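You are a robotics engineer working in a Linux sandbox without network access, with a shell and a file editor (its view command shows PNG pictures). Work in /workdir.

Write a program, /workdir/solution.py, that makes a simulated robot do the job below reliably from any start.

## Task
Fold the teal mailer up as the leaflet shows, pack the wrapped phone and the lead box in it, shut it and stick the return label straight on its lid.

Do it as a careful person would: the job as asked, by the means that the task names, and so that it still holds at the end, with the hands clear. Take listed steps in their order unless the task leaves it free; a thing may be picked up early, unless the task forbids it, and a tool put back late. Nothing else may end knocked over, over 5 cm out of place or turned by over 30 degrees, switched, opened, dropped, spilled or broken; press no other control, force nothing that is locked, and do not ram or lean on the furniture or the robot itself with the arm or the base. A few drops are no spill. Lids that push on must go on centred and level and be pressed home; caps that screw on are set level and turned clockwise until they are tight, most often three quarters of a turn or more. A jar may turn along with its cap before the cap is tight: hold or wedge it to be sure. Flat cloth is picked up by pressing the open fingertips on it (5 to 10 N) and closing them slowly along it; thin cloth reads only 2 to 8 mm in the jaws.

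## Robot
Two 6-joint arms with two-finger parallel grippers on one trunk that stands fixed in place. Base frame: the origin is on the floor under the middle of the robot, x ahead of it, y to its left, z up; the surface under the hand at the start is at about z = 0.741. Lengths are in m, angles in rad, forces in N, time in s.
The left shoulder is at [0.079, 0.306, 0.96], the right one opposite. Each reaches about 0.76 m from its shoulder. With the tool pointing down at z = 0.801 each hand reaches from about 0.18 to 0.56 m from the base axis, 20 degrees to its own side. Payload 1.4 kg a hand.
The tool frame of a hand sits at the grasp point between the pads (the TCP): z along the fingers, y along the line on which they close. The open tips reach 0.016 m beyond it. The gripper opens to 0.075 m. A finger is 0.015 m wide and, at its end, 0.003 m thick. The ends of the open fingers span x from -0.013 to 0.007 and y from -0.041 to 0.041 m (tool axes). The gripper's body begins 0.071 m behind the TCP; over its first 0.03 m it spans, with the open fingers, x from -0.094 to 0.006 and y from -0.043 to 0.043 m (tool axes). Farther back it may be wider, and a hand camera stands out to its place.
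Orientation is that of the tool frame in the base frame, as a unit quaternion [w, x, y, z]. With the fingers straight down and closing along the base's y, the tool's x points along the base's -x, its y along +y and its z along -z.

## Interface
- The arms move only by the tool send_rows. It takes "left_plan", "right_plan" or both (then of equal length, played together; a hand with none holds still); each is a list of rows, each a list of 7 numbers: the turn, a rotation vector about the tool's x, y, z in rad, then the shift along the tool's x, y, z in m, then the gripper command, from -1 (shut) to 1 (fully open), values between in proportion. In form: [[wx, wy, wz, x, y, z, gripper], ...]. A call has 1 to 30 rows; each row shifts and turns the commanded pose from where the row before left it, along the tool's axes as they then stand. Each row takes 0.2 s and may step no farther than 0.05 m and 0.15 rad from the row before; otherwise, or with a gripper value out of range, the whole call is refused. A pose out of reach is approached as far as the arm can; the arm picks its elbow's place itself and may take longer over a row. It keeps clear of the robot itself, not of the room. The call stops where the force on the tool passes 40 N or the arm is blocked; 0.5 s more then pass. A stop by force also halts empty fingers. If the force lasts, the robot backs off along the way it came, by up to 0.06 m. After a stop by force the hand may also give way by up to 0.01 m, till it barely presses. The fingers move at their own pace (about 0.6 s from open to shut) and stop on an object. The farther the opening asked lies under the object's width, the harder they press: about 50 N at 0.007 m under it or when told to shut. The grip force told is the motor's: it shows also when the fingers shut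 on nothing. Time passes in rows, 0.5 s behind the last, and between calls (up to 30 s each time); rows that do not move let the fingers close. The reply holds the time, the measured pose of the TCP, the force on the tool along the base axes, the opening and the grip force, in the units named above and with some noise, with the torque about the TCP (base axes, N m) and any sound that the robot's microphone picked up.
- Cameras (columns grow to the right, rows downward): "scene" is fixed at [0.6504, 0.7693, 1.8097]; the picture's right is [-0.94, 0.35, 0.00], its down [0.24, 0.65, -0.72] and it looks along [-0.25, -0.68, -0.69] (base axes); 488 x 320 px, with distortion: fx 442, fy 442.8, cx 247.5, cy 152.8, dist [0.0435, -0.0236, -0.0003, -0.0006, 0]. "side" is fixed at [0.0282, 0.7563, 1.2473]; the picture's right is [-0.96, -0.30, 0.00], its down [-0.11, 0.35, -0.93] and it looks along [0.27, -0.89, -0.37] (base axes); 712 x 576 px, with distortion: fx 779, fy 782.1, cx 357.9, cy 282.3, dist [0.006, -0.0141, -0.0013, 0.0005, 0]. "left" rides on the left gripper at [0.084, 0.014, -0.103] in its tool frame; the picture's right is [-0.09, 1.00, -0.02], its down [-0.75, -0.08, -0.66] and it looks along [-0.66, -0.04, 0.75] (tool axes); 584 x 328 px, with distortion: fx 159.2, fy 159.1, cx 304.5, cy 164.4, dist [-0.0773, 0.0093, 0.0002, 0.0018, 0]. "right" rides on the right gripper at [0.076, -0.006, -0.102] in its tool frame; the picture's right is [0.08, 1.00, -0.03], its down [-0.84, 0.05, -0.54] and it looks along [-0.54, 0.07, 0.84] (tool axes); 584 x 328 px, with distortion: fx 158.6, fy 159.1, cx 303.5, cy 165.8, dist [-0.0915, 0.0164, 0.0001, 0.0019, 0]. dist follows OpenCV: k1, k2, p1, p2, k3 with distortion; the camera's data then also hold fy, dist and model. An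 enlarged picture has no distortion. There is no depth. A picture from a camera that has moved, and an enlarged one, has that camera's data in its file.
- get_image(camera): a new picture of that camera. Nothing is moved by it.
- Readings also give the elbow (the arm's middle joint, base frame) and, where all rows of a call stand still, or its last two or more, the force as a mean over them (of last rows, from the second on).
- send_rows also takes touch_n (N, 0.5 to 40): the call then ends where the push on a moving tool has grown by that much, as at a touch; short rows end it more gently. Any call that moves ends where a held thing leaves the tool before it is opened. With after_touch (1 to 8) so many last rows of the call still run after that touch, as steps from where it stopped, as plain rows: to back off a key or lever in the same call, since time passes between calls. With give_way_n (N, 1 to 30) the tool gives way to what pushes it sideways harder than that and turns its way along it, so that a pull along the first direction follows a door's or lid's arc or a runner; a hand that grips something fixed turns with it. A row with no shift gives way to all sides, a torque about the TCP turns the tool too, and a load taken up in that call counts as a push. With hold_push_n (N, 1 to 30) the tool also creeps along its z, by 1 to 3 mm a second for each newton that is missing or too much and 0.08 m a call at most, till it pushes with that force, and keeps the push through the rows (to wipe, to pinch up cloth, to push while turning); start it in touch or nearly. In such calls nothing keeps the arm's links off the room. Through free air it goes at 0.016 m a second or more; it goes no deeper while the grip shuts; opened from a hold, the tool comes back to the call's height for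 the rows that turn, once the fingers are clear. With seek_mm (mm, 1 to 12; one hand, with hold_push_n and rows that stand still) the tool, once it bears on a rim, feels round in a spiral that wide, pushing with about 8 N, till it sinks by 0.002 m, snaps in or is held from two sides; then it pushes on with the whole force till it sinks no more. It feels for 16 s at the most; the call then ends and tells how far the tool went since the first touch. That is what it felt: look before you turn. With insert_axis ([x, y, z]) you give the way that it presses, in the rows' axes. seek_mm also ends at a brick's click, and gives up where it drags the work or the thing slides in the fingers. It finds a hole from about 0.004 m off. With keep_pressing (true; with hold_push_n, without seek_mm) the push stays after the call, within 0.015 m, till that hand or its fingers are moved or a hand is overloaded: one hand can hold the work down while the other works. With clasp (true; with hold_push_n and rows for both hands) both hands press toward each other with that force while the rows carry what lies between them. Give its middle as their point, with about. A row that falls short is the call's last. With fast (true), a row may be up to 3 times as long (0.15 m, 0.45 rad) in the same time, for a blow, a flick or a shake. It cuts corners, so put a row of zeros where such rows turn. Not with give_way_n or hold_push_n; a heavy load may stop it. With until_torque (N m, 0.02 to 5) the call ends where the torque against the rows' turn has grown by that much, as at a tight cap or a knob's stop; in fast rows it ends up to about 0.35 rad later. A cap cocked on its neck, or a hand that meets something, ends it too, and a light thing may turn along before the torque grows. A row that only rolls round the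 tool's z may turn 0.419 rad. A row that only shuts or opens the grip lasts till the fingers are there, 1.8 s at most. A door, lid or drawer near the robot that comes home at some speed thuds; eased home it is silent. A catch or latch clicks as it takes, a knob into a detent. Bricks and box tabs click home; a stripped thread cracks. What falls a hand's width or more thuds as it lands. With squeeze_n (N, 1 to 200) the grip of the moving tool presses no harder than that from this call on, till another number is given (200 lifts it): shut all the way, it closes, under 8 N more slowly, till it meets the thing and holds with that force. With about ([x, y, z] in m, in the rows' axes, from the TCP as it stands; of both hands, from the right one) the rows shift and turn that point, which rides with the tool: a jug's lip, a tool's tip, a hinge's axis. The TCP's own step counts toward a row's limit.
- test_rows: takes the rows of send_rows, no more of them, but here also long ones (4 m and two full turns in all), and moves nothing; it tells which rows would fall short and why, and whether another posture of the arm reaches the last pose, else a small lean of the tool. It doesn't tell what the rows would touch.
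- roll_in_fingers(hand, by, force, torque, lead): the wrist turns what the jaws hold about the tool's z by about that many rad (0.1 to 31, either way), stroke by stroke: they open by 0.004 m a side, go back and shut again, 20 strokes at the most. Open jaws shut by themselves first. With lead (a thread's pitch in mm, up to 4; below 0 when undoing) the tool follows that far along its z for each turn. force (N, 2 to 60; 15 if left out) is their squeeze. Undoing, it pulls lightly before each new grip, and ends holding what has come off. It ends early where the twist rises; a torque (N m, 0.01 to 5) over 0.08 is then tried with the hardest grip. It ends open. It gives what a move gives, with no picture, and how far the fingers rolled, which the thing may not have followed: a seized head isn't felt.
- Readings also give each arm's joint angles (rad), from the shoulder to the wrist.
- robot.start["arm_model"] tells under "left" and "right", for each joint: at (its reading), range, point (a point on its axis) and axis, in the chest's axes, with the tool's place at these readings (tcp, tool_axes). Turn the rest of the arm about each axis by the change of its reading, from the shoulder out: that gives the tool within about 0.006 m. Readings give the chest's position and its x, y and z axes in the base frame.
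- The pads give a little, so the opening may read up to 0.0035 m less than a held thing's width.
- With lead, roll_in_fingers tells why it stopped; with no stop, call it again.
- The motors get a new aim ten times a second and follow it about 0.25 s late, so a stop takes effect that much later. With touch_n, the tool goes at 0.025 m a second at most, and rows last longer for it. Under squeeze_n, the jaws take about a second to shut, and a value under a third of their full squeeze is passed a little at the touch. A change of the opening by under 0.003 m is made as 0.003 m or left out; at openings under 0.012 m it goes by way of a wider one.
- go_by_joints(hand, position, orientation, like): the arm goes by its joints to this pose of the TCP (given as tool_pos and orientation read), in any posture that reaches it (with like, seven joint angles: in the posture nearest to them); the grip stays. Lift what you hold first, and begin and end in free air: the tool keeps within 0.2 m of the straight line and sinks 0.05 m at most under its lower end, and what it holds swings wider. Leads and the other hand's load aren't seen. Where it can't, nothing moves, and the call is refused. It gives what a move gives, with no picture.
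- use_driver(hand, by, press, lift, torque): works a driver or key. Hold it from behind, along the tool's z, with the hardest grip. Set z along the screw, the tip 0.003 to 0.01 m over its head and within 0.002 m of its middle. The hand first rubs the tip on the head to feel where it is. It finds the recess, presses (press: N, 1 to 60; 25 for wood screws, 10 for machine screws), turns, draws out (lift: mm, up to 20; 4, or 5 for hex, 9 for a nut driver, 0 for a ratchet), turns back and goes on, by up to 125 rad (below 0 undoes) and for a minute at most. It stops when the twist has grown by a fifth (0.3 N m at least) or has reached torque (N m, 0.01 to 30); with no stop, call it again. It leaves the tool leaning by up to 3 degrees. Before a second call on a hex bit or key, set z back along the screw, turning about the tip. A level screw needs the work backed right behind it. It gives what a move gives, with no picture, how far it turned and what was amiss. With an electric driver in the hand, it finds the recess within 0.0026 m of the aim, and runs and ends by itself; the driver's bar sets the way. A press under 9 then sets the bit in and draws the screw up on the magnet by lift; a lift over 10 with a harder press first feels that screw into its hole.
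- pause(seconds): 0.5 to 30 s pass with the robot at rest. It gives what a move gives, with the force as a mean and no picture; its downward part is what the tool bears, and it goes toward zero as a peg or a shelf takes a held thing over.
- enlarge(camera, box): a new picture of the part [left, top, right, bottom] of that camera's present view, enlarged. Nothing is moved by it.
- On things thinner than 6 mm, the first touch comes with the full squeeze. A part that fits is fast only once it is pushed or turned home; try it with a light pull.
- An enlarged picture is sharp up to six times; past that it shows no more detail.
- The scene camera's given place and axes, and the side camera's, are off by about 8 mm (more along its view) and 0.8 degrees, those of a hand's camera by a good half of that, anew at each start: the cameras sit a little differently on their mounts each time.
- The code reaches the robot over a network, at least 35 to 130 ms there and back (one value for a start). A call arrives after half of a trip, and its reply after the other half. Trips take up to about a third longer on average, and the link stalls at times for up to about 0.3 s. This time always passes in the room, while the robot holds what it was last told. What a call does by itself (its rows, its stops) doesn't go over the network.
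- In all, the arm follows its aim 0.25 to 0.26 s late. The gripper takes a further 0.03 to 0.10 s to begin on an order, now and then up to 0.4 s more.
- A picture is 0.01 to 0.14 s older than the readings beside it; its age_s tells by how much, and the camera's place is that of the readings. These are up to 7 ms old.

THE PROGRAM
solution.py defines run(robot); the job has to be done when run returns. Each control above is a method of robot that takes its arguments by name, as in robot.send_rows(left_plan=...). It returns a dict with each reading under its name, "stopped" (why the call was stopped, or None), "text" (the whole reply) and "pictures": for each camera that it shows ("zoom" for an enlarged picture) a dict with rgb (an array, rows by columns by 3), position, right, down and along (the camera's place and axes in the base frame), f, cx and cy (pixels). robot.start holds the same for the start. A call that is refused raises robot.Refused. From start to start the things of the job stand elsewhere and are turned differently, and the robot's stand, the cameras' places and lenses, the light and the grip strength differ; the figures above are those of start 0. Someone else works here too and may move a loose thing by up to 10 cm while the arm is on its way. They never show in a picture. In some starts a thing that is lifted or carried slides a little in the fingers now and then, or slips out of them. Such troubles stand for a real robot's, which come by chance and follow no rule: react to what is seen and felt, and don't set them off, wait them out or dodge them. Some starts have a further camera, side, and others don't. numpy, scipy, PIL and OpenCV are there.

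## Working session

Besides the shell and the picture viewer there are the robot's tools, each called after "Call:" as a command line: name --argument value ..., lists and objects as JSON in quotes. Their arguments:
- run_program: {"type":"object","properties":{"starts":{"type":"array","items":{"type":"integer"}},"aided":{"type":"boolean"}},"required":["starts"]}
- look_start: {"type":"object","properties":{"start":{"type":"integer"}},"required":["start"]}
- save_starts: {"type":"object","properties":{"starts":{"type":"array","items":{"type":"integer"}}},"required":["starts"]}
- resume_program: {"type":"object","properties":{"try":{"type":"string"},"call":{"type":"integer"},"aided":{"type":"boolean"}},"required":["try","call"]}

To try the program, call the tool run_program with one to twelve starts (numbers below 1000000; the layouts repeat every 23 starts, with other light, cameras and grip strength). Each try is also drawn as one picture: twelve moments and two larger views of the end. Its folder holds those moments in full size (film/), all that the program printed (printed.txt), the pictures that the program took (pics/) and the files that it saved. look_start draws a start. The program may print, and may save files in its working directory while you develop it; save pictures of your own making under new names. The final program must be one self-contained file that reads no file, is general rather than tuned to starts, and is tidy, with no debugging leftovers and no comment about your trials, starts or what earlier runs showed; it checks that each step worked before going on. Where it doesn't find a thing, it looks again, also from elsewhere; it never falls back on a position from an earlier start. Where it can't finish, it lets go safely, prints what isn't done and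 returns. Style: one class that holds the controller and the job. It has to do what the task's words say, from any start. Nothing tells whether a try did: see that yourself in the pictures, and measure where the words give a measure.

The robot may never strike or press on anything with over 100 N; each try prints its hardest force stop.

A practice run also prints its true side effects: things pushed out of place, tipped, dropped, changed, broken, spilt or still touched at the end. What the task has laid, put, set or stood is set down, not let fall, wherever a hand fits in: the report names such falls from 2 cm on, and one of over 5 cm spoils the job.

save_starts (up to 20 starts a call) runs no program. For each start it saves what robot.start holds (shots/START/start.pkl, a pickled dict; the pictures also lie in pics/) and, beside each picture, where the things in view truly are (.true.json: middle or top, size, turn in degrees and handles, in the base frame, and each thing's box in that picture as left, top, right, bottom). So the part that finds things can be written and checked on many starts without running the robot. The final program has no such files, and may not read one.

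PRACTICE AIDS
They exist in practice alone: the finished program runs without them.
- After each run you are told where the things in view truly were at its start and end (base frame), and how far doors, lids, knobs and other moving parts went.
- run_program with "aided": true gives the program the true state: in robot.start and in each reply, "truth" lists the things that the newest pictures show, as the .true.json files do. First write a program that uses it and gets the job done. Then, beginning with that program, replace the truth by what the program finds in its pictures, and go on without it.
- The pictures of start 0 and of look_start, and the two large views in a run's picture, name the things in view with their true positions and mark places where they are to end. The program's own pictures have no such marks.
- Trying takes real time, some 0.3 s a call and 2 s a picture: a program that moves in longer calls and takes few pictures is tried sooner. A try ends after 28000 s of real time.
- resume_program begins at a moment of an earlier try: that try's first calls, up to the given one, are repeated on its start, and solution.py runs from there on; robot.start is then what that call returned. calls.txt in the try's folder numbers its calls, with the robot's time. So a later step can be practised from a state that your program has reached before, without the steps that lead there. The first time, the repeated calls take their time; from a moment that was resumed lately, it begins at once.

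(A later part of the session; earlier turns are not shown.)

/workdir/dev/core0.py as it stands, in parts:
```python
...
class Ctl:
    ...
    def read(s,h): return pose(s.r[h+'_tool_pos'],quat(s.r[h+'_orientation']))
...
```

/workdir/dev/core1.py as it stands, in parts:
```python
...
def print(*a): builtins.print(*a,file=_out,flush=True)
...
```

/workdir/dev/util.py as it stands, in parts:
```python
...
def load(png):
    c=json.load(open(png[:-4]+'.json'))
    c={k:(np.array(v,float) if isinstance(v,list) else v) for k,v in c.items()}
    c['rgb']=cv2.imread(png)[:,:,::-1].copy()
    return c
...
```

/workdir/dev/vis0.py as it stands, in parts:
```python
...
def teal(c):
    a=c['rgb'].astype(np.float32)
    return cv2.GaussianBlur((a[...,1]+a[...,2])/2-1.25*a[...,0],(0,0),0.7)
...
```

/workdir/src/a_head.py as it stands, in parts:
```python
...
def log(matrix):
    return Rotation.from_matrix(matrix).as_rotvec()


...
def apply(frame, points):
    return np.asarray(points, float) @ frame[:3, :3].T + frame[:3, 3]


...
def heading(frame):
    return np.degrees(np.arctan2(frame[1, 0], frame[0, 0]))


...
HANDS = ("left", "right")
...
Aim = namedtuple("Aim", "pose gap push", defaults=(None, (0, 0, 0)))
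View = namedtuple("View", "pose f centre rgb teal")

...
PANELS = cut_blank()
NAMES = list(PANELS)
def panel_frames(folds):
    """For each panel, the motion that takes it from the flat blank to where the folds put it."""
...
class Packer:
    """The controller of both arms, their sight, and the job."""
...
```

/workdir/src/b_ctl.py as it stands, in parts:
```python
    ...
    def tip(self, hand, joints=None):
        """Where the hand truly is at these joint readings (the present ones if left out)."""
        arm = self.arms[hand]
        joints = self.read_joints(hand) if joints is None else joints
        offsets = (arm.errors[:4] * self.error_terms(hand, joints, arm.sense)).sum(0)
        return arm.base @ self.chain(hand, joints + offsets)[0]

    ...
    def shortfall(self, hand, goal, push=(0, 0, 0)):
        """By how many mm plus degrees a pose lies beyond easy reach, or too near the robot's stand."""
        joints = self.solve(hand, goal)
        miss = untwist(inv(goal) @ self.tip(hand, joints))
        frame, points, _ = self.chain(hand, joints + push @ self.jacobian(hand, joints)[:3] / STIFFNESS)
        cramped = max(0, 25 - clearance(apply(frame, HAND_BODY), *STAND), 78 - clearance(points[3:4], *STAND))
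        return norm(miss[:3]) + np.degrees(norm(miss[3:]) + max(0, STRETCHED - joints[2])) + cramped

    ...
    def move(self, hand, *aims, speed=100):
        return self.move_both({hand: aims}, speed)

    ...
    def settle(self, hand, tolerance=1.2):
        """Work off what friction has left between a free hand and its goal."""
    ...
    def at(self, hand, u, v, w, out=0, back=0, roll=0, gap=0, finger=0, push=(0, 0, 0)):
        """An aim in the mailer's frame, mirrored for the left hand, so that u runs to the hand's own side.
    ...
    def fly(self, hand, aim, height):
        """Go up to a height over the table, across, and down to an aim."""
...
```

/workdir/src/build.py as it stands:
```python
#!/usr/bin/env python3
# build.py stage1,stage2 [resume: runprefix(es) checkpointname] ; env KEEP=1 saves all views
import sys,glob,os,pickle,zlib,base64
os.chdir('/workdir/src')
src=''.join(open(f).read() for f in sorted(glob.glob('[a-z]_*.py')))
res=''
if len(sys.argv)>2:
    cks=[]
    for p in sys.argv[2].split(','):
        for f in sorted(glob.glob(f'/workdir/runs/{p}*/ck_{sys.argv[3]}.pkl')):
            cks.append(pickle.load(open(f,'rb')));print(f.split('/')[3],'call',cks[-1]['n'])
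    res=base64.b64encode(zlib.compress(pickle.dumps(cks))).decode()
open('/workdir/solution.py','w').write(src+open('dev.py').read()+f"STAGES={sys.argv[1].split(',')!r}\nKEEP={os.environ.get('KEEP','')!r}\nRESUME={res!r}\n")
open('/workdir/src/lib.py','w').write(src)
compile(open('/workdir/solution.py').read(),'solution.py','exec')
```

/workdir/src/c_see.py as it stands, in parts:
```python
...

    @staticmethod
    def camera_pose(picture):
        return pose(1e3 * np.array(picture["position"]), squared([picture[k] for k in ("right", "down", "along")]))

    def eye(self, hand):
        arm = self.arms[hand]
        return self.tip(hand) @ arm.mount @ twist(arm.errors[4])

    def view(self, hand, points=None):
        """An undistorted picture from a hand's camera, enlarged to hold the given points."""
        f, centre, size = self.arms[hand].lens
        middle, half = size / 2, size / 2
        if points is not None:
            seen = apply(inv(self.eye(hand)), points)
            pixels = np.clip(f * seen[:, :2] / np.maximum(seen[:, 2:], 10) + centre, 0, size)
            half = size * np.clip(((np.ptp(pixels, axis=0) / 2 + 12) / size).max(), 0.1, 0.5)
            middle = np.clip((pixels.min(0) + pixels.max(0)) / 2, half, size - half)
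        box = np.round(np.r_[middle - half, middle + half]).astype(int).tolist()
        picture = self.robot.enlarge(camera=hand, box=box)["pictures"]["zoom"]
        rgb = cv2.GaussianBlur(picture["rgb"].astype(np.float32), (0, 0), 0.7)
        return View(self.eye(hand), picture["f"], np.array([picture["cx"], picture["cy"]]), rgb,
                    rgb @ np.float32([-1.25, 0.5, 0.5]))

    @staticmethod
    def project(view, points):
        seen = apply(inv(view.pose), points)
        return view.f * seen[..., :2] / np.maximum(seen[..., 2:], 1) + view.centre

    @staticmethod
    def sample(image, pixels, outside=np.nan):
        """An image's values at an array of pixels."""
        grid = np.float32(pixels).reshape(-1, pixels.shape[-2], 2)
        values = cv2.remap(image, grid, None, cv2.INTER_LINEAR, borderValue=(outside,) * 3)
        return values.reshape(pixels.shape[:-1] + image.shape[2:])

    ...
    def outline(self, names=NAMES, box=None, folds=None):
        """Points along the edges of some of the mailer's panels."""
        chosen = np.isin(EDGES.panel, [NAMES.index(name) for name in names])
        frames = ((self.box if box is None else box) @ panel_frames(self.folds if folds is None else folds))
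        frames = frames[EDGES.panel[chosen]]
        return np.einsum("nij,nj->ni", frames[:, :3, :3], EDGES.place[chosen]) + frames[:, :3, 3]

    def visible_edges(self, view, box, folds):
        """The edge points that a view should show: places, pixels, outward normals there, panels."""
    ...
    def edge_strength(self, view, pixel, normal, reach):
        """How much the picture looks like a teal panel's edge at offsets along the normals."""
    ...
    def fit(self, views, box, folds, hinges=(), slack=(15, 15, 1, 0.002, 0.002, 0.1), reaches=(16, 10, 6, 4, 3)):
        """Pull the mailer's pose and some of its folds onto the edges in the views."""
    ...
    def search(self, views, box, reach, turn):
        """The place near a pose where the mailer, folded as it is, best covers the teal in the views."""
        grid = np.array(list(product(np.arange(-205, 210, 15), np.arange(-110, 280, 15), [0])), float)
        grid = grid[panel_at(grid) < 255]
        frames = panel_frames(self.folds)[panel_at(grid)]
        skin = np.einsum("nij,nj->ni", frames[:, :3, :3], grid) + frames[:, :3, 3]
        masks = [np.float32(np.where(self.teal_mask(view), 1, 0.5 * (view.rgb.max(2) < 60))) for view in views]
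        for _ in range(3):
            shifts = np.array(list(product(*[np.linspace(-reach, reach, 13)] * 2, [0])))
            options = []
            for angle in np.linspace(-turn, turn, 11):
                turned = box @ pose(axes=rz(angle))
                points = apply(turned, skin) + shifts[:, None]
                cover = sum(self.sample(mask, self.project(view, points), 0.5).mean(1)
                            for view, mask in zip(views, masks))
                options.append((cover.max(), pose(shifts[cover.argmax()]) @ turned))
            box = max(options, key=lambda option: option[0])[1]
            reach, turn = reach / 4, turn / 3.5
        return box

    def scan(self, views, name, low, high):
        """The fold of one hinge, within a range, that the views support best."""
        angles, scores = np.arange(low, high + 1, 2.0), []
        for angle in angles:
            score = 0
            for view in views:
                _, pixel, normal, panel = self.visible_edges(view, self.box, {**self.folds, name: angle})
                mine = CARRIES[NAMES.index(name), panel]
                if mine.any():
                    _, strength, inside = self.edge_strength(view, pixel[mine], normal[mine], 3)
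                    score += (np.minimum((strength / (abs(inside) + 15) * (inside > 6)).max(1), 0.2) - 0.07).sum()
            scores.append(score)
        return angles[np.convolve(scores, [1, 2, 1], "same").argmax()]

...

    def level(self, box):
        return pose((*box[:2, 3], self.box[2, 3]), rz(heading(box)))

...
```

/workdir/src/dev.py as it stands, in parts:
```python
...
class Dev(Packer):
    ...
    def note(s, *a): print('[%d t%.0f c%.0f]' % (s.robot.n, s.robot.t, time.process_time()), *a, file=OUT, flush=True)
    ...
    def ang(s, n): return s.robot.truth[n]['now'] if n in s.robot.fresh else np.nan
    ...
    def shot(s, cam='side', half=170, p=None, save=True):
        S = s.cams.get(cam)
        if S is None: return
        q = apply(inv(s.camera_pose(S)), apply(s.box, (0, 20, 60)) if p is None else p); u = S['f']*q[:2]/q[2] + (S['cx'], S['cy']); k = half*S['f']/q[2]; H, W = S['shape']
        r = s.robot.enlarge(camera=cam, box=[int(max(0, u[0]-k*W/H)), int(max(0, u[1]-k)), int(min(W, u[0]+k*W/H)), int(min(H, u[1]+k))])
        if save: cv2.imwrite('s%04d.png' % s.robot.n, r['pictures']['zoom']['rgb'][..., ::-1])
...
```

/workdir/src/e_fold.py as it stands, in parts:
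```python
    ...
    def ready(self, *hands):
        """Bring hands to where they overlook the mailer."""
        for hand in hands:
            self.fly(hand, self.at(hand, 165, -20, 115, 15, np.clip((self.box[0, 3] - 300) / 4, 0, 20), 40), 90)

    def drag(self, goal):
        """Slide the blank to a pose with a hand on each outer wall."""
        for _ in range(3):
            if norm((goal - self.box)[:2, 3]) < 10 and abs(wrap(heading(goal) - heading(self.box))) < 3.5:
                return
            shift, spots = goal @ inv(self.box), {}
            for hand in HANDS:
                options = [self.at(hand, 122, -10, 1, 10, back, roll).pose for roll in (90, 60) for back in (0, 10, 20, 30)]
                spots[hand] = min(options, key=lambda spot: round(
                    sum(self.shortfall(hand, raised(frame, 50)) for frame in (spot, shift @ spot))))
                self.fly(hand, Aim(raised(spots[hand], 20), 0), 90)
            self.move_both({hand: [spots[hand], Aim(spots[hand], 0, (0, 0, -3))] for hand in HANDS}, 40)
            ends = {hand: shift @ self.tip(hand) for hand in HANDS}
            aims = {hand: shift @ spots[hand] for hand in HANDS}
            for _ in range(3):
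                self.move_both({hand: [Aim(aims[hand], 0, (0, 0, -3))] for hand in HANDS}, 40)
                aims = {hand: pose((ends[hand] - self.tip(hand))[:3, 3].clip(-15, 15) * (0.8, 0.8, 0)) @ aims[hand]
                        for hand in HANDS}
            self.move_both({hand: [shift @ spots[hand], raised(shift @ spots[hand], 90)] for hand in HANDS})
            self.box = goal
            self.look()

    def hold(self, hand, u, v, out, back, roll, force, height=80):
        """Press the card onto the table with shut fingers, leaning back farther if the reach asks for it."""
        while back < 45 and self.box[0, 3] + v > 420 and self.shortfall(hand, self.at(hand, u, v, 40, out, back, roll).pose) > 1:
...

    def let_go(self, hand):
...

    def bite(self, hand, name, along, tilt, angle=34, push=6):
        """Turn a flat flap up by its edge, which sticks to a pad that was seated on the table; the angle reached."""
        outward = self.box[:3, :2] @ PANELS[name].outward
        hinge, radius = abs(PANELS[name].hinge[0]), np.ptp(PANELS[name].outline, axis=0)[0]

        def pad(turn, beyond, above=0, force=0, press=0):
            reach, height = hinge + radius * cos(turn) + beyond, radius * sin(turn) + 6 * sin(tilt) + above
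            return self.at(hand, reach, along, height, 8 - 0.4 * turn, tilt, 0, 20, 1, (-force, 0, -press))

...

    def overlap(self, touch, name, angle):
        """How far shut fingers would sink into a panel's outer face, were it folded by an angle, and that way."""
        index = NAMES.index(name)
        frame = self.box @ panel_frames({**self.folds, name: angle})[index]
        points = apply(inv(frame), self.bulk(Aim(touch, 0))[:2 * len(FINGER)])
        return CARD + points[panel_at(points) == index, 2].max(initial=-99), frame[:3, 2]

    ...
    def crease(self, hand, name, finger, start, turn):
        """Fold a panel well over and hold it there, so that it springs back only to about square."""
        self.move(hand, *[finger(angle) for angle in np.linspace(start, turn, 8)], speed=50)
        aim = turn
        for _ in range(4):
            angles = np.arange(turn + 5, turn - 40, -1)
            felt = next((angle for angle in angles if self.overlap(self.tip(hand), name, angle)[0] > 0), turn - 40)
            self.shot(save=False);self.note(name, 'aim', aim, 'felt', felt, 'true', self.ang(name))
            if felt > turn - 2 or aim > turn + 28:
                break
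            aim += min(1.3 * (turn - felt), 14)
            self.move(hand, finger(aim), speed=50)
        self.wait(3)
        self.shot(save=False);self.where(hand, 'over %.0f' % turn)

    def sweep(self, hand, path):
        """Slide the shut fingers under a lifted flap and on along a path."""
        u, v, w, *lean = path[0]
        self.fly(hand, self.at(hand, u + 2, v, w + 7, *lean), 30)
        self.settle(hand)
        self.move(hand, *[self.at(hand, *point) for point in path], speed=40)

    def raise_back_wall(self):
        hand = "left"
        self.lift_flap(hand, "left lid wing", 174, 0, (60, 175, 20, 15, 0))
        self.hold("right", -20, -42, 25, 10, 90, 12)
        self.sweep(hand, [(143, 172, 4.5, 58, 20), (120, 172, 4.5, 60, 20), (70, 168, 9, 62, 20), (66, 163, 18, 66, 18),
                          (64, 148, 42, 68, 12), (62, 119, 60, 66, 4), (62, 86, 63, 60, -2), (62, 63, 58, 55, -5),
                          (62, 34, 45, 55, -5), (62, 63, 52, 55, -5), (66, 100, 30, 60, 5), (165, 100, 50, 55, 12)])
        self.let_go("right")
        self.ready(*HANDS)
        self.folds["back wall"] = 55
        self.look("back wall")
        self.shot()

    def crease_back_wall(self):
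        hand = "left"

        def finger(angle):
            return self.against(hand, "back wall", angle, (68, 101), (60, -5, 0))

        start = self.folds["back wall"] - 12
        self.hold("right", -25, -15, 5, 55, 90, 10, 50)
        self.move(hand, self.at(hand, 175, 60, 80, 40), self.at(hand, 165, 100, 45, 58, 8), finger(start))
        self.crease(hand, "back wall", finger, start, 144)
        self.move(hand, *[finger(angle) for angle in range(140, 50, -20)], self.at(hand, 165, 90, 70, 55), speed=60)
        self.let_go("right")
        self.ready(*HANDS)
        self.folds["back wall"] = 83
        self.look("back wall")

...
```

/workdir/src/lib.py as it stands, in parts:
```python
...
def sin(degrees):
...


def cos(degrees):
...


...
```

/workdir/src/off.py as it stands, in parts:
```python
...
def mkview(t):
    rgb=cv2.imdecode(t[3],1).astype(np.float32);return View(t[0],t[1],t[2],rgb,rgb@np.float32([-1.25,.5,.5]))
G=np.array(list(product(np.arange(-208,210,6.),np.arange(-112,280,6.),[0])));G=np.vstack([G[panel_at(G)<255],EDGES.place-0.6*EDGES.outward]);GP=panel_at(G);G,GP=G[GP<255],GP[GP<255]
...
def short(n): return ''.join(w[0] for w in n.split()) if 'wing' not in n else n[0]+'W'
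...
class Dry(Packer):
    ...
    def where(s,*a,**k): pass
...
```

```bash
cd /workdir/src; python3 - <<'E'
import re
s=open('c_see.py').read()
s=s.replace('''        rgb = cv2.GaussianBlur(picture["rgb"].astype(np.float32), (0, 0), 0.7)
        return View(self.eye(hand), picture["f"], np.array([picture["cx"], picture["cy"]]), rgb,
                    rgb @ np.float32([-1.25, 0.5, 0.5]))
''','''        rgb = cv2.GaussianBlur(picture["rgb"].astype(np.float32), (0, 0), 0.7)
        return View(self.eye(hand), picture["f"], np.array([picture["cx"], picture["cy"]]), rgb, *self.find_teal(rgb))

    @staticmethod
    def find_teal(rgb):
        """How teal each pixel is, and its vote for being card: 1, -1, or 0 where it is too dark to tell."""
        hue = np.log((rgb[..., 1:].mean(2) + 8) / (rgb[..., 0] + 8))
        card = hue > 0.55 * np.median(np.r_[0.5, hue[hue > 0.25]])
        dark = rgb[..., 1] < 0.8 * np.median(np.r_[80, rgb[card, 1]])
        return rgb @ np.float32([-1.25, 0.5, 0.5]), np.float32(np.where(card, 1, dark - 1.0))
''')
s=s.replace('''    @staticmethod
    def teal_mask(view):
        return view.teal > 5 + 0.2 * view.rgb[..., 1:].mean(2)

''','')
s=s.replace('''        masks = [np.float32(np.where(self.teal_mask(view), 1, 0.5 * (view.rgb.max(2) < 60))) for view in views]
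''','')
s=s.replace('''                cover = sum(self.sample(mask, self.project(view, points), 0.5).mean(1)
                            for view, mask in zip(views, masks))
''','''                cover = sum(self.sample(view.vote, self.project(view, points), 0).mean(1) for view in views)
''')
a=s.index('    def scan(');b=s.index('    def level(')
s=s[:a]+'''    def cover(self, views, box, folds):
        """The teal area within the mailer's outline in the views, less the area that is not teal."""
        frames, area = box @ panel_frames(folds), 0
        corners = [apply(frame, np.c_[panel.outline, np.zeros(len(panel.outline))])
                   for frame, panel in zip(frames, PANELS.values())]
        for view in views:
            shape = np.zeros(view.vote[::2, ::2].shape, np.float32)
            for points in corners:
                cv2.fillPoly(shape, [np.int32(4 * self.project(view, points).clip(-3e3, 3e3))], 1, shift=3)
            area += (shape * view.vote[::2, ::2]).sum() * (2 * norm((view.pose - box)[:3, 3]) / view.f) ** 2
        return area

    def support(self, views, box, folds):
        """How well the views agree with a state of the mailer, by its outline and its edges."""
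        score = self.cover(views, box, folds) / 1000
        for view in views:
            _, pixel, normal, _ = self.visible_edges(view, box, folds)
            if len(pixel):
                _, strength, inside = self.edge_strength(view, pixel, normal, 3)
                contrast = (strength / (abs(inside) + 15) * (inside > 6)).max(1)
                score += (np.minimum(contrast, 0.2) - 0.07 * abs(self.sample(view.vote, pixel, 0))).sum()
        return score

    def scan(self, views, name):
        """The fold of one hinge that the views support best."""
        angles = np.arange(-50, 140, 3.0)
        scores = [self.support(views, self.box, {**self.folds, name: angle}) for angle in angles]
        scores = np.convolve(scores, [0.25, 0.5, 0.25], "valid") - abs(angles[1:-1] - self.folds[name]) / 100
        return angles[1 + scores.argmax()]

    def look(self, *names, hands=HANDS):
        """Find the mailer and its folds anew; the named hinges are searched over their whole range."""
        points = np.vstack([self.outline(folds={**self.folds, **dict.fromkeys(names, angle)}) for angle in (0, 90)])
        return self.interpret([self.view(hand, points) for hand in hands], names)

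    def interpret(self, views, names):
        def refit(box, reaches=(16, 10, 6, 4, 3)):
            return self.fit(views, box, self.folds, [name for name in NAMES if self.folds[name]], reaches=reaches)

        found = refit(self.box)
        if found.share < 0.5:
            moved = refit(self.search(views, self.box, 110, 30))
            found = max(found, moved, key=lambda state: self.support(views, state.box, state.folds))
        self.box, self.folds = self.level(found.box), found.folds
        for name in [*names, *NAMES[1:]]:
            covers = [self.cover(views, self.box, {**self.folds, name: angle})
                      for angle in (self.folds[name], *range(-45, 130, 15))]
            if max(covers) > covers[0] + 700 or name in names:
                self.folds[name] = self.scan(views, name)
                found = refit(self.box, (8, 5, 3))
                self.box, self.folds = self.level(found.box), found.folds
                names = [other for other in names if other != name]
        return found

'''+s[b:]
open('c_see.py','w').write(s)
s=open('a_head.py').read().replace('"pose f centre rgb teal"','"pose f centre rgb teal vote"');open('a_head.py','w').write(s)
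s=open('off.py').read().replace("rgb@np.float32([-1.25,.5,.5]))","*Packer.find_teal(rgb))");open('off.py','w').write(s)
E
./build.py c1; cat > /workdir/src/tlook.py <<'E'
from off import *
import time,multiprocessing
cv2.setNumThreads(1)
def one(f):
    d=pickle.load(open(f,'rb'));j=Packer.__new__(Packer);j.box=d['box'];j.folds=dict(d['folds']);t=time.process_time()
    r=j.interpret([mkview(v) for v in d['views']],list(d['ranges']));T={n:d['truth'][n]['now'] for n in NAMES if n in d['truth']}
    ob,of=d['after'];mv=norm((ob-j.box)[:2,3])+abs(heading(ob)-heading(j.box))
    ch=['%s %.0f>%.0f>%.0f(%s)'%(short(n),d['folds'][n],of[n],j.folds[n],'%.0f'%T[n] if n in T else '') for n in NAMES if abs(of[n]-j.folds[n])>8 or abs(T.get(n,j.folds[n])-j.folds[n])>8]
    return '%s %.2f t%.0f %s %s'%(f[14:-4].replace('_start','/').replace('look0',''),r.share,time.process_time()-t,'MOVED%.0f'%mv if mv>5 else '',' '.join(ch)) if ch or mv>5 else ''
if __name__=='__main__':
    fs=sorted(f for p in sys.argv[1:] for f in glob.glob('/workdir/runs/%s*/look*.pkl'%p))
    R=multiprocessing.Pool(2).map(one,fs);print(len(R));print('\n'.join(r for r in R if r))
E
OMP_NUM_THREADS=1 OPENBLAS_NUM_THREADS=1 python3 tlook.py 04[3-9] 05 06
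```

```text
101
043/14/103 0.68 t1  lwt 0>0>10(0)
043/14/161 0.47 t1  low 0>0>11(-0)
043/14/167 0.52 t1  lwt 0>0>28(0)
043/14/210 0.39 t1  row 0>0>13(0)
043/14/216 0.41 t1  lfe 22>8>7(25)
043/14/230 0.54 t1  lfe 8>1>7(24) lbe 78>63>52(58)
043/14/236 0.58 t1  lfe 1>1>1(24) lW 54>53>53(61)
047/14/185 0.41 t1  rW 0>0>-9()
047/14/203 0.70 t0  lW 15>0>2(15)
047/14/212 0.59 t1  lbe 74>13>13(86)
047/14/218 0.53 t1  lbe 74>12>12(97)
048/14/192 0.61 t1  fw 55>138>45(48) rfe 0>0>-14(1)
049/14/151 0.76 t1  rwt 0>0>9(0) riw 0>0>-10(-0)
049/14/198 0.69 t1  lfe 0>0>0(-27) rfe 0>0>-31(-30)
049/14/204 0.70 t1  lfe 0>0>0(-27) rfe 0>0>-29(-30)
049/14/227 0.72 t1  rfe 0>0>-30(-30)
049/14/232 0.73 t0  rfe 0>0>-31(-30)
049/14/255 0.70 t1  rfe 85>90>-32(-31)
049/14/289 0.67 t1  low 90>88>3(0) lwt 90>95>-56(1) liw 90>96>55(0) rfe 90>91>-30(-31)
050/14/249 0.68 t1  lfe 85>92>10(9)
050/14/254 0.48 t0  lfe 92>105>101(9) lbe 75>86>85(76)
050/14/281 0.53 t1  lfe 105>92>91(9)
050/14/316 0.63 t2  lfe 92>69>6(6) low 90>52>1(1) lwt 90>70>89(85) liw 90>71>-4(1)
051/14/194 0.65 t1 MOVED46 fw 50>86>17() bw 81>114>75()
051/14/207 0.68 t1 MOVED48 fw 85>129>17() bw 114>117>73() lW 20>4>16(15)
051/14/213 0.27 t1 MOVED69 fw 129>108>-5(11) bw 117>108>90() lfe 1>22>6(0) lW 4>23>29(15) rfe 6>32>-10(-0)
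051/14/246 0.66 t1 MOVED50 fw 108>84>12() bw 108>111>73() lfe 85>51>0(-0) lbe 85>37>3(-0) rfe 32>16>-1(-1)
051/14/251 0.15 t2 MOVED126 fw 84>81>-30(12) bw 111>115>92() tf 0>0>125() lfe 51>51>30(-1) lbe 37>26>11(-0) lW 22>22>-3(15) rfe 16>14>22(-1) rbe 0>0>111() rW 0>0>69() row 0>0>-47(0)
051/14/286 0.68 t2 MOVED61 fw 81>71>13(13) bw 115>120>72() lfe 51>40>-2(-1) lbe 26>20>-0(-0) rfe 85>31>-2(-0) rbe 85>47>-3()
052/14/251 0.59 t1  rfe -1>21>21(-1)
052/14/256 0.53 t0  rfe 21>18>20(-1)
052/14/325 0.45 t1  fw 71>70>95() lfe 77>67>86(103) lbe 78>64>65(102) lwt 90>80>-20(90) liw 90>91>89(-20) rfe 97>95>108(88) rwt 0>0>10(1)
053/14/242 0.51 t0  lfe 71>90>85(75)
053/14/265 0.61 t1  lfe 90>82>74(75)
053/14/297 0.16 t2 MOVED220 fw 71>71>27(81) l 0>0>0(-21) lfe 82>57>111(90) lbe 74>74>-18(90) lW 18>27>58(20) lwt 90>91>-40(51) liw 90>90>45(127) rfe 84>84>102() rbe 79>79>101(-2) rW 0>0>127(-19) row 0>0>54()
054/14/302 0.56 t1  low 90>83>5(0) lwt 90>83>-50(28) liw 90>83>72(1) rwt 0>0>9(1)
055/14/302 0.42 t1 MOVED6 fw 71>67>92() lfe 90>96>83(82) low 90>85>88(51) lwt 90>82>86(24) liw 90>78>85(72) rfe 84>80>90(77) rwt 0>0>10(1)
056/14/288 0.57 t1  lfe 82>73>73(81) riw 0>0>9(1)
056/14/317 0.44 t2  lfe 88>75>72(82) low 88>94>88(51) lwt 88>85>81(24) liw 88>83>63(68) rwt 0>0>9(1)
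057/14/317 0.49 t2 MOVED42 lfe 88>88>107() lbe 88>112>67() lW 19>-17>19(20) low 88>64>92() lwt 88>89>81(13) liw 88>87>111(3) rfe 84>103>79(78) rbe 71>107>74(68) riw 0>0>12(1)
058/14/314 0.47 t1 MOVED89 fw 88>111>77(79) lfe 88>88>-4(75) low 88>97>83(0) lwt 88>84>82(1) rbe 79>75>65(60)
061/14/204 0.62 t1  lfe 0>-2>-2(-29)
062/14/265 0.69 t1  rfe 84>95>-35(-35)
063/14/352 0.50 t1  low 88>93>93(51) lwt 88>83>85(50) liw 88>90>88(59)
067/13/170 0.74 t1  bw 83>123>0()
067/13/190 0.78 t1  bw 123>117>0()
067/13/203 0.73 t1  fw 85>137>-2(0) bw 117>115>-0() lW 4>-2>7()
067/21/210 0.73 t0  lW -11>-7>-7(20)
067/21/223 0.71 t1  fw 85>135>0() lW -7>-8>-9(20)
067/4/101 0.66 t0 MOVED39 
067/5/206 0.71 t1  bw 83>128>-0()
067/5/226 0.84 t1  bw 128>128>0()
067/5/239 0.86 t1  fw 85>139>-0(0) bw 128>128>0()
```

```bash
cd /workdir/src; cat >> off.py <<'E'
def overlay(j,views,w=520,crop=True):
    r=[]
    for v in views:
        im=np.clip(v.rgb*1.25,0,255).astype(np.uint8)[...,::-1].copy();im[v.vote==0]=im[v.vote==0]//2+(60,0,60);k=3;im=cv2.resize(im,None,fx=k,fy=k)
        px=j.visible_edges(v,j.box,j.folds)[1]
        for p in px: cv2.circle(im,tuple(np.int32(p*k+1).tolist()),2,(0,0,255),-1)
        if crop and len(px):
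            c=(px.min(0)+px.max(0))/2*k;h=(np.ptp(px,axis=0)/(1,.7)).max()*k*.58
            im=cv2.getRectSubPix(im,(int(2*h),int(1.4*h)),tuple(c))
        r.append(cv2.resize(im[::-1,::-1],(w,int(.7*w)),interpolation=cv2.INTER_AREA))
    return np.hstack(r)
def relook(code):
    a,b,c=code.split('/');d=pickle.load(open(f'/workdir/runs/{a}_start{b}/look{int(c):04d}.pkl','rb'))
    j=Packer.__new__(Packer);j.box=d['box'];j.folds=dict(d['folds']);V=[mkview(v) for v in d['views']];j.found=j.interpret(V,list(d['ranges']));return j,V,d
E
../dev/T <<'E'
R=[overlay(*relook(c)[:2],w=380) for c in ('063/14/352','050/14/249','061/14/204','067/21/210')]
cv2.imwrite('/workdir/view/a.png',np.vstack([np.hstack(R[:2]),np.hstack(R[2:])]))
E
```

```text
(no output)
```

View /workdir/view/a.png

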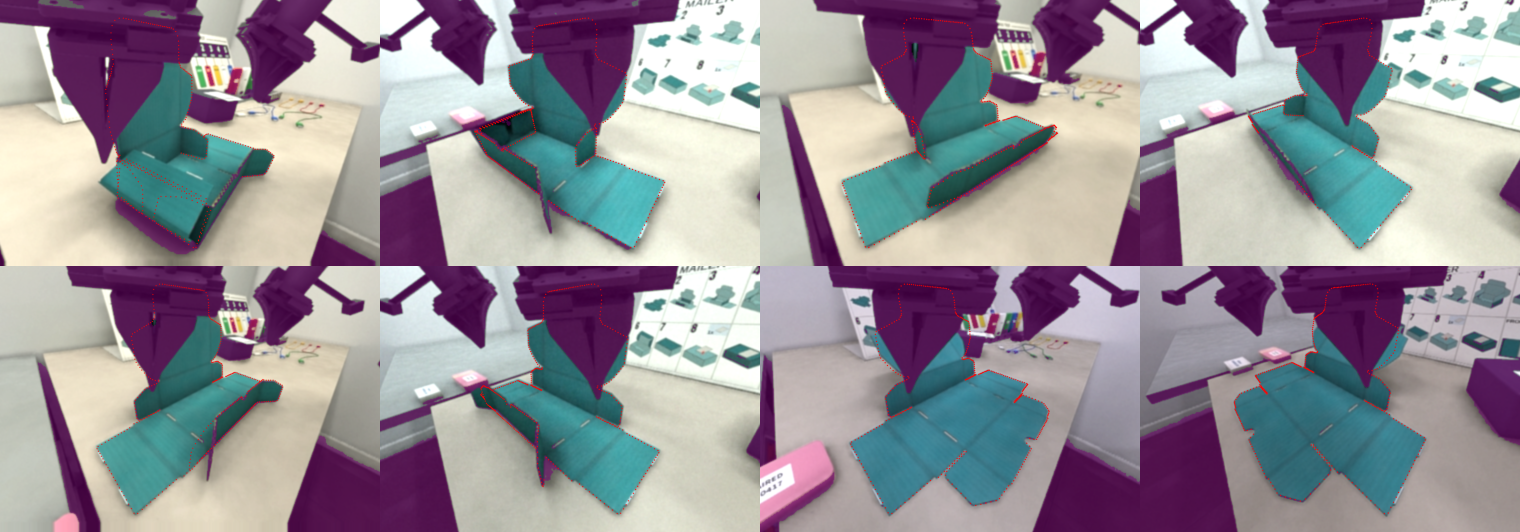

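```bash
cd /workdir; dev/T <<'E'
import json
for s in range(23):
    T={}
    for f in glob.glob(f'/workdir/shots/{s}/pics/*.true.json'):
        d=json.load(open(f))
        for t in (d if isinstance(d,list) else d.get('things',d.get('truth'))): T[t['name']]=t
    def P(n):
        if n not in T: return '-'
        t=T[n];c=1e3*np.array(t.get('centre',t.get('top')));return '%4.0f,%4.0f,%4.0f'%(c[0],c[1],t.get('yaw',0))
    if s==0: print(T['return label'],T['label feeder'])
    print('%2d M'%s,P('teal mailer'),'F',P('label feeder'),'L',P('return label'),'P',P('wrapped phone'),'B',P('lead box'))
E
```

```text
{'name': 'return label', 'centre': [0.363, -0.404, 0.816], 'size': [0.06, 0.09, 0.0], 'yaw': -117.0, 'tilt': 0, 'foot_top_z': [0.815, 0.817]} {'name': 'label feeder', 'centre': [0.396, -0.421, 0.778], 'size': [0.12, 0.118, 0.075], 'yaw': -117.0, 'tilt': 0, 'foot_top_z': [0.741, 0.816], 'box': [-1, 143, 69, 195]}
 0 M  268,-105, -62 F  396,-421,-117 L  363,-404,-117 P  499,  28, -93 B  380,  76,-162
 1 M  420, -58, -49 F - L  577,-269,-122 P  592, 211,-107 B  364, 282, 158
 2 M  339, -69, -99 F  508,-383,-109 L  472,-371,-109 P  610, 136,  76 B  505, 141, -33
 3 M  320, -77, -74 F - L  403,-345, -67 P  576, 203,  28 B  429, 212, -87
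 4 M  435, -17,-128 F - L  609,-317, -79 P  630, 184, 178 B  507, 250,-175
 5 M  491,  44,-100 F  593,-275,-119 L  560,-257,-119 P  649, 201, -59 B  503, 232, 179
 6 M  282,  -2, -67 F - L  497,-329, -93 P  457, 210,-155 B  293, 234, -77
 7 M  333,   9,-100 F - L  515,-289,-116 P  435, 205,-160 B  236, 217, -21
 8 M  427,  56, -88 F - L  566,-201, -99 P  575, 261,-164 B  397, 365, -67
 9 M  280, -35,-114 F - L  339,-304,-105 P  454, 212,-122 B  306, 288, -31
10 M  239, -46,-109 F - L  481,-386, -92 P  479, 112,  96 B  390, 148,-112
11 M  351,  54,-125 F - L  525,-250,-115 P  531, 224, -98 B  294, 258,-169
12 M  407,-170,-101 F - L  534,-435,-103 P  289,  92,  88 B  562, 126, -24
13 M  369, -85, -91 F - L  586,-318,-114 P  630, 156,-166 B  420, 243, -94
14 M  360, -40,-100 F - L  521,-296,-110 P  601, 161,-140 B  392, 243,-154
15 M  271,-124, -86 F  414,-395,-110 L  378,-382,-110 P  458, 111,  -6 B  359, 219,-130
16 M  328,-124, -95 F  493,-383, -75 L  457,-393, -75 P  524,  88, 173 B  403, 163,  -1
17 M  326,-106,-107 F - L  547,-322,-118 P  552, 179, -81 B  452, 144, -60
18 M  338,-105, -84 F  526,-370, -86 L  488,-373, -86 P  634, 130,  22 B  483, 156,-136
19 M  451, -35,-102 F - L  564,-318,-109 P  607, 134,-123 B  342, 175, -96
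20 M  253, -22, -91 F - L  376,-322, -71 P  479, 209,  27 B  288, 254, 178
21 M  448, -14, -89 F - L  580,-275, -62 P  748, 244,  77 B  568, 214,  52
22 M  314,-139, -79 F - L  489,-388, -98 P  531,  98, -61 B  305, 135, -44
```

```bash
cd /workdir/src; python3 - <<'E'
s=open('e_fold.py').read()
s=s.replace('''self.at(hand, 165, -20, 115, 15, np.clip((self.box[0, 3] - 300) / 4, 0, 20), 40), 90)''','''self.at(hand, 170, max(-85, 260 - self.box[0, 3]), 140, 15,
                                   np.clip((self.box[0, 3] - 340) / 6, 0, 12), 10), 90)''')
s=s.replace('''        for _ in range(3):
            if norm((goal - self.box)''','''        for _ in range(4):
            if norm((goal - self.box)''')
a=s.index('    def bite(');b=s.index('    def overlap(')
s=s[:a]+'''    def bite(self, tilt, angle=32):
        """Turn the flat left wing up by its edge, which sticks to a pad that was seated on the table; the angle reached."""
        hand = "left"

        def pad(turn, beyond, above=0, force=0, press=0):
            reach, height = 82.5 + 50 * cos(turn) + beyond, 50 * sin(turn) + 6 * sin(tilt) + above
            return self.at(hand, reach, 174, height, 8 - 0.4 * turn, tilt, 0, 20, 1, (-force, 0, -press))

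        self.fly(hand, pad(0, 6, 10), 30)
        self.settle(hand)
        self.move(hand, pad(0, 6, -1.5), pad(0, 6, -1.5, 0, 3), pad(0, 6, -1.5), pad(0, -3, -1.5),
                  *[pad(0, -3, -1.5, force, 1) for force in (2, 4, 6)], speed=18)
        for force in (8, 10, 12):
            self.where(hand, 'touch', 1)
            if self.box[:3, 0] @ (self.tip(hand) - pad(0, 0).pose)[:3, 3] >= 0:
                break
            self.move(hand, pad(0, -3, -1.5, force, 1))
        self.move(hand, pad(0, -3, -1.5, 5, 4), pad(0, -3, -1.5, 5, 18), pad(0, -3, -1.5, 6, 18))
        self.move(hand, pad(0, -3, 0, 6))
        seat, turn, reached = self.tip(hand)[2, 3], 0, 0
        log=[]
        while turn < angle + 10 and reached < angle - 3:
            turn += np.clip((angle - reached) / 3, 2, 8)
            self.move(hand, pad(turn, -3, 0, 6), speed=15)
            rise = np.degrees(np.arcsin(np.clip((self.tip(hand)[2, 3] - seat) / 46, 0, 1)))
            log.append('%.0f:%.0f %.0f'%(turn,rise,norm((self.tip(hand) - pad(rise, -3).pose)[:2, 3])))
            if norm((self.tip(hand) - pad(rise, -3).pose)[:2, 3]) > 12:
                break
            reached = rise
        self.move(hand, pad(turn, -3, 0, 3), pad(turn, 0), pad(turn / 2, 14, 12), pad(turn / 2, 24, 12), speed=40)
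        self.shot(half=30, p=self.tip(hand)[:3, 3], save=False);self.note(tilt,*log,'rest',self.ang('left lid wing'))
        return reached

    def scoop(self, tilt):
        """Catch the raised edge of the left wing with shut fingers, and roll them in under it."""
        hand, low = "left", 6 * sin(tilt) - 1

        def fingers(u, w, out, force=0, press=0):
            return self.at(hand, u, 174, low + w, out, tilt, push=(-force, 0, -press))

        self.move(hand, fingers(141, 12, 18), speed=60)
        self.settle(hand)
        self.move(hand, fingers(141, 0, 18), fingers(141, 0, 18, 0, 3), fingers(141, 0, 18), fingers(131, 0, 18),
                  fingers(131, 0, 18, 2), fingers(131, 0, 18, 4), speed=18)
        self.shot(half=60, p=self.tip(hand)[:3, 3], save=False);self.where(hand, 'scoop')
        self.move(hand, fingers(129, 8, 26, 3), fingers(122, 13, 46), speed=18)
        self.shot(half=60, p=self.tip(hand)[:3, 3], save=False);self.where(hand, 'scoop')
        self.move(hand, self.at(hand, 114, 172, 10, 60, 20), speed=30)
        self.shot(half=60, p=self.tip(hand)[:3, 3]);self.where(hand, 'scoop')

'''+s[b:]
a=s.index('    def sweep(');b=s.index('    def crease_back_wall(')
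s=s[:a]+'''    def raise_back_wall(self):
        """Get the left fingers under the lid by way of its wing, and sweep the back wall up."""
        hand = "left"
        tilt = next((tilt for tilt in range(0, 36, 3)
                     if self.shortfall(hand, self.at(hand, 100, 174, 30, -6, tilt).pose) < 0.5), 36)
        self.hold("right", 60, 175, 20, 15, 0, 16)
        self.fly(hand, self.at(hand, 130, 174, 40, 8, tilt, 0, 20), 70)
        if any(self.bite(tilt) > 20 for _ in range(3)):
            self.scoop(tilt)
            self.let_go("right")
            self.hold("right", -20, -42, 25, 10, 90, 12)
            path = [(70, 168, 9, 62, 20), (66, 163, 18, 66, 18), (64, 148, 42, 68, 12), (62, 119, 60, 66, 4),
                    (62, 86, 63, 60, -2), (62, 63, 58, 55, -5), (62, 34, 45, 55, -5), (62, 63, 52, 55, -5),
                    (66, 100, 30, 60, 5), (165, 100, 50, 55, 12)]
            for point in path:
                self.move(hand, self.at(hand, *point), speed=40)
                if point[2]>20: self.shot(save=point[2]>43);self.where(hand)
        self.let_go("right")
        self.ready(*HANDS)
        self.folds["back wall"] = 55
        self.look("back wall", "left lid wing")

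'''+s[b:]
open('e_fold.py','w').write(s)
E
./build.py raise_back_wall 067 d1
```

```text
067_start13 call 110
067_start21 call 125
067_start5 call 111
```

Call:
resume_program --try "067_start21" --call 125 --aided true

```text
start 21: the program ran to its end; ended at 272 s after 56 calls; force stops 0; side effects: none; picture: runs/068_start21/film.png
truly, at the start (base frame, m): teal mailer middle [0.448, -0.014, 0.731], turned -89.0 degrees; wrapped phone middle [0.748, 0.244, 0.739], turned 77.0 degrees; teal mailer inside top [0.452, -0.014, 0.732], turned -89.0 degrees; lead box middle [0.568, 0.214, 0.74], turned 52.0 degrees; return label middle [0.58, -0.275, 0.805], turned -62.0 degrees; teal mailer right front ear middle [0.367, -0.128, 0.731], turned to -0.0 degrees (shut 90.0, open 0.0); teal mailer front wall middle [0.364, -0.015, 0.731], turned to 0.0 degrees (shut 90.0, open 0.0); teal mailer right outer wall middle [0.45, -0.134, 0.731], turned to -0.0 degrees (shut 90.0, open 0.0); teal mailer right wall top middle [0.451, -0.165, 0.731], turned to 0.0 degrees (shut 90.0, open 0.0); teal mailer right inner wall middle [0.451, -0.196, 0.731], turned to 0.0 degrees (shut 90.0, open 0.0); teal mailer left front ear middle [0.363, 0.098, 0.731], turned to -0.0 degrees (shut 90.0, open 0.0); teal mailer right back ear middle [0.533, -0.126, 0.731], turned to 0.0 degrees (shut 90.0, open 0.0); teal mailer back wall middle [0.533, -0.013, 0.731], turned to -0.0 degrees (shut 90.0, open 0.0); teal mailer left outer wall middle [0.446, 0.106, 0.731], turned to -0.0 degrees (shut 90.0, open 0.0); teal mailer left wall top middle [0.446, 0.137, 0.731], turned to 0.0 degrees (shut 90.0, open 0.0); teal mailer left back ear middle [0.53, 0.1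, 0.731], turned to 0.0 degrees (shut 90.0, open 0.0)
truly, at the end (base frame, m): teal mailer middle [0.397, 0.011, 0.731], turned -92.0 degrees; wrapped phone middle [0.481, 0.369, 0.739], turned -90.0 degrees; teal mailer inside top [0.401, 0.011, 0.732], turned -92.0 degrees; lead box middle [0.378, 0.368, 0.74], turned -89.0 degrees; return label middle [0.58, -0.275, 0.805], turned -62.0 degrees; teal mailer right front ear middle [0.309, -0.099, 0.732], turned to 0.6 degrees (shut 90.0, open 0.0); teal mailer left front ear middle [0.318, 0.127, 0.732], turned to 0.1 degrees (shut 90.0, open 0.0); teal mailer right inner wall middle [0.39, -0.171, 0.732], turned to -0.0 degrees (shut 90.0, open 0.0); teal mailer right wall top middle [0.391, -0.14, 0.732], turned to 0.1 degrees (shut 90.0, open 0.0); teal mailer left inner wall middle [0.404, 0.193, 0.732], turned to -0.0 degrees (shut 90.0, open 0.0); teal mailer left wall top middle [0.403, 0.162, 0.731], turned to 0.1 degrees (shut 90.0, open 0.0); teal mailer right outer wall middle [0.392, -0.109, 0.731], turned to 0.4 degrees (shut 90.0, open 0.0); teal mailer left outer wall middle [0.401, 0.131, 0.731], turned to 0.2 degrees (shut 90.0, open 0.0); teal mailer right back ear middle [0.471, -0.105, 0.746], turned to 0.3 degrees (shut 90.0, open 0.0); teal mailer left back ear middle [0.48, 0.121, 0.746], turned to 1.0 degrees (shut 90.0, open 0.0); teal mailer front wall middle [0.312, 0.014, 0.732], turned to 1.2 degrees (shut 90.0, open 0.0)
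truly, parts that move: teal mailer right front ear turns from 90 (shut) to 0 (open) degrees: -0 at the start, -0 to 0.6 on the way, 0.6 at the end; teal mailer front wall turns from 90 (shut) to 0 (open) degrees: 0 at the start, 0 to 9.1 on the way, 1.2 at the end; teal mailer right outer wall turns from 90 (shut) to 0 (open) degrees: -0 at the start, -0 to 0.6 on the way, 0.4 at the end; teal mailer right wall top turns from 90 (shut) to 0 (open) degrees: 0 at the start, 0 to 0.1 on the way, 0.1 at the end; teal mailer right inner wall turns from 90 (shut) to 0 (open) degrees: 0 at the start, 0 to 0 on the way, -0 at the end; teal mailer left front ear turns from 90 (shut) to 0 (open) degrees: -0 at the start, -0 to 0.1 on the way, 0.1 at the end; teal mailer right back ear turns from 90 (shut) to 0 (open) degrees: 0 at the start, 0 to 0.3 on the way, 0.3 at the end; teal mailer back wall turns from 90 (shut) to 0 (open) degrees: -0 at the start, -0 to 82.9 on the way, 32.6 at the end
```

Call:
resume_program --try "067_start5" --call 111 --aided true

```text
start 5: the program ran to its end; ended at 226 s after 42 calls; force stops 0; side effects: none; picture: runs/069_start5/film.png
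truly, at the start (base frame, m): teal mailer middle [0.491, 0.044, 0.747], turned -100.0 degrees; wrapped phone middle [0.649, 0.201, 0.756], turned -59.0 degrees; teal mailer inside top [0.495, 0.043, 0.748], turned -100.0 degrees; lead box middle [0.503, 0.232, 0.758], turned 179.0 degrees; return label middle [0.56, -0.257, 0.821], turned -119.0 degrees; teal mailer right front ear middle [0.39, -0.053, 0.748], turned to -0.0 degrees (shut 90.0, open 0.0); teal mailer right inner wall middle [0.46, -0.136, 0.747], turned to -0.0 degrees (shut 90.0, open 0.0); teal mailer right wall top middle [0.465, -0.105, 0.747], turned to -0.0 degrees (shut 90.0, open 0.0); teal mailer right outer wall middle [0.471, -0.074, 0.747], turned to -0.0 degrees (shut 90.0, open 0.0); teal mailer front wall middle [0.408, 0.058, 0.747], turned to 0.0 degrees (shut 90.0, open 0.0); teal mailer right back ear middle [0.554, -0.082, 0.747], turned to 0.0 degrees (shut 90.0, open 0.0); teal mailer back wall middle [0.575, 0.029, 0.747], turned to -0.0 degrees (shut 90.0, open 0.0); teal mailer left front ear middle [0.428, 0.169, 0.747], turned to -0.0 degrees (shut 90.0, open 0.0); label feeder middle [0.593, -0.275, 0.784], turned -119.0 degrees; teal mailer right lid wing middle [0.641, -0.088, 0.748], turned to 0.0 degrees (shut 90.0, open 0.0); teal mailer left outer wall middle [0.512, 0.162, 0.747], turned to -0.0 degrees (shut 90.0, open 0.0)
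truly, at the end (base frame, m): teal mailer middle [0.437, 0.015, 0.748], turned -91.0 degrees; wrapped phone middle [0.518, 0.361, 0.755], turned -89.0 degrees; teal mailer inside top [0.441, 0.015, 0.749], turned -91.0 degrees; lead box middle [0.416, 0.368, 0.756], turned -89.0 degrees; return label middle [0.56, -0.257, 0.821], turned -119.0 degrees; teal mailer left front ear middle [0.355, 0.129, 0.748], turned to 0.0 degrees (shut 90.0, open 0.0); teal mailer right front ear middle [0.352, -0.097, 0.748], turned to 0.0 degrees (shut 90.0, open 0.0); teal mailer left inner wall middle [0.44, 0.197, 0.748], turned to -0.0 degrees (shut 90.0, open 0.0); teal mailer left wall top middle [0.439, 0.166, 0.748], turned to 0.1 degrees (shut 90.0, open 0.0); teal mailer right inner wall middle [0.435, -0.167, 0.748], turned to -0.0 degrees (shut 90.0, open 0.0); teal mailer right wall top middle [0.435, -0.136, 0.748], turned to 0.1 degrees (shut 90.0, open 0.0); teal mailer left outer wall middle [0.439, 0.135, 0.748], turned to -0.0 degrees (shut 90.0, open 0.0); teal mailer right outer wall middle [0.435, -0.105, 0.748], turned to 0.0 degrees (shut 90.0, open 0.0); teal mailer front wall middle [0.353, 0.016, 0.748], turned to 0.0 degrees (shut 90.0, open 0.0); teal mailer left back ear middle [0.522, 0.127, 0.748], turned to 0.0 degrees (shut 90.0, open 0.0); teal mailer right back ear middle [0.519, -0.099, 0.748], turned to 0.1 degrees (shut 90.0, open 0.0)
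truly, parts that move: teal mailer right front ear turns from 90 (shut) to 0 (open) degrees: -0 at the start, -0 to -0 on the way, 0 at the end; teal mailer right inner wall turns from 90 (shut) to 0 (open) degrees: -0 at the start, -0 to -0 on the way, -0 at the end; teal mailer right wall top turns from 90 (shut) to 0 (open) degrees: -0 at the start, -0 to 0.1 on the way, 0.1 at the end; teal mailer right outer wall turns from 90 (shut) to 0 (open) degrees: -0 at the start, -0 to -0 on the way, 0 at the end; teal mailer front wall turns from 90 (shut) to 0 (open) degrees: 0 at the start, 0 to 0 on the way, 0 at the end; teal mailer right back ear turns from 90 (shut) to 0 (open) degrees: 0 at the start, 0 to 0.1 on the way, 0.1 at the end; teal mailer back wall turns from 90 (shut) to 0 (open) degrees: -0 at the start, -0.1 to -0 on the way, -0 at the end; teal mailer left front ear turns from 90 (shut) to 0 (open) degrees: -0 at the start, -0 to -0 on the way, 0 at the end
```

```bash
cd /workdir; rm -f view/a.png; dev/L 40 7 220 '06[89]'
```

```text
# 068_start21
[134 t209 c1] touch l (126.5,173.6,1.6) miss (-3,-0,1) rot 0 F (7,-5,4) gap 20.5
[143 t221 c1] 18 8:11 5 15:19 5 19:27 5 21:28 4 23:36 4 rest 10.5
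[150 t230 c1] scoop l (127.7,173.5,2.0) miss (-3,-1,1) rot 1 F (5,-1,1) gap 0.0 lW=10
[152 t233 c1] scoop l (126.1,174.5,12.8) miss (4,0,-1) rot 1 F (0,-0,2) gap 0.0 lW=23
[154 t234 c1] scoop l (118.3,174.6,9.4) miss (4,3,-1) rot 1 F (1,1,2) gap 0.0 lW=24
[161 t247 c1]  l (74.2,155.0,27.9) miss (10,7,-14) rot 3 F (2,0,-3) gap 0.0 fw=3 bw=10 l=4 lW=41
[163 t249 c1]  l (73.1,131.2,48.0) miss (11,12,-12) rot 4 F (2,1,-2) gap 0.0 fw=8 bw=16 l=4 lW=40
[165 t251 c1]  l (72.4,103.7,54.2) miss (10,18,-9) rot 5 F (2,4,-3) gap 0.0 fw=9 bw=32 lW=35
[167 t253 c1]  l (71.7,80.2,53.6) miss (10,17,-4) rot 4 F (3,7,-1) gap 0.0 bw=71 l=-7 lW=32
[169 t254 c1]  l (72.5,68.0,55.3) miss (11,34,10) rot 8 F (5,6,4) gap 0.0 bw=83 l=-14 lW=30
[171 t256 c1]  l (72.2,79.3,52.4) miss (10,16,0) rot 4 F (1,-3,2) gap 0.0 bw=72 l=-8 lW=32
[173 t258 c1]  l (68.2,103.0,31.1) miss (2,3,1) rot 1 F (1,1,1) gap 0.0 bw=50 lW=28
[175 t261 c1]  l (163.7,98.1,45.0) miss (-1,-2,-5) rot 1 F (1,3,-2) gap 0.0 bw=33 lW=21
[180 t270 c2] look 515 0.69 [396.  12.] -92.0 err [-1. -0.] 0.0 tilt 0 bw=33 lW=17
[181 t272 c2] == checkpoint raise_back_wall call 181
# 069_start5
[120 t175 c1] touch l (90.3,166.4,2.9) miss (-39,-8,3) rot 6 F (2,-6,1) gap 19.7
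[125 t183 c1] 24 8:16 42 rest 0.0
[131 t192 c1] touch l (91.8,164.1,2.6) miss (-37,-10,2) rot 5 F (2,-7,1) gap 19.7
[136 t200 c1] 24 8:20 42 rest 0.0
[142 t208 c1] touch l (90.3,165.9,3.6) miss (-39,-9,3) rot 5 F (1,-7,1) gap 19.7
[147 t216 c1] 24 8:16 44 rest 0.0
[152 t224 c2] look 591 0.80 [436.  21.] -90.6 err [ 1. -0.] 0.4 tilt 0
[153 t226 c2] == checkpoint raise_back_wall call 153
```

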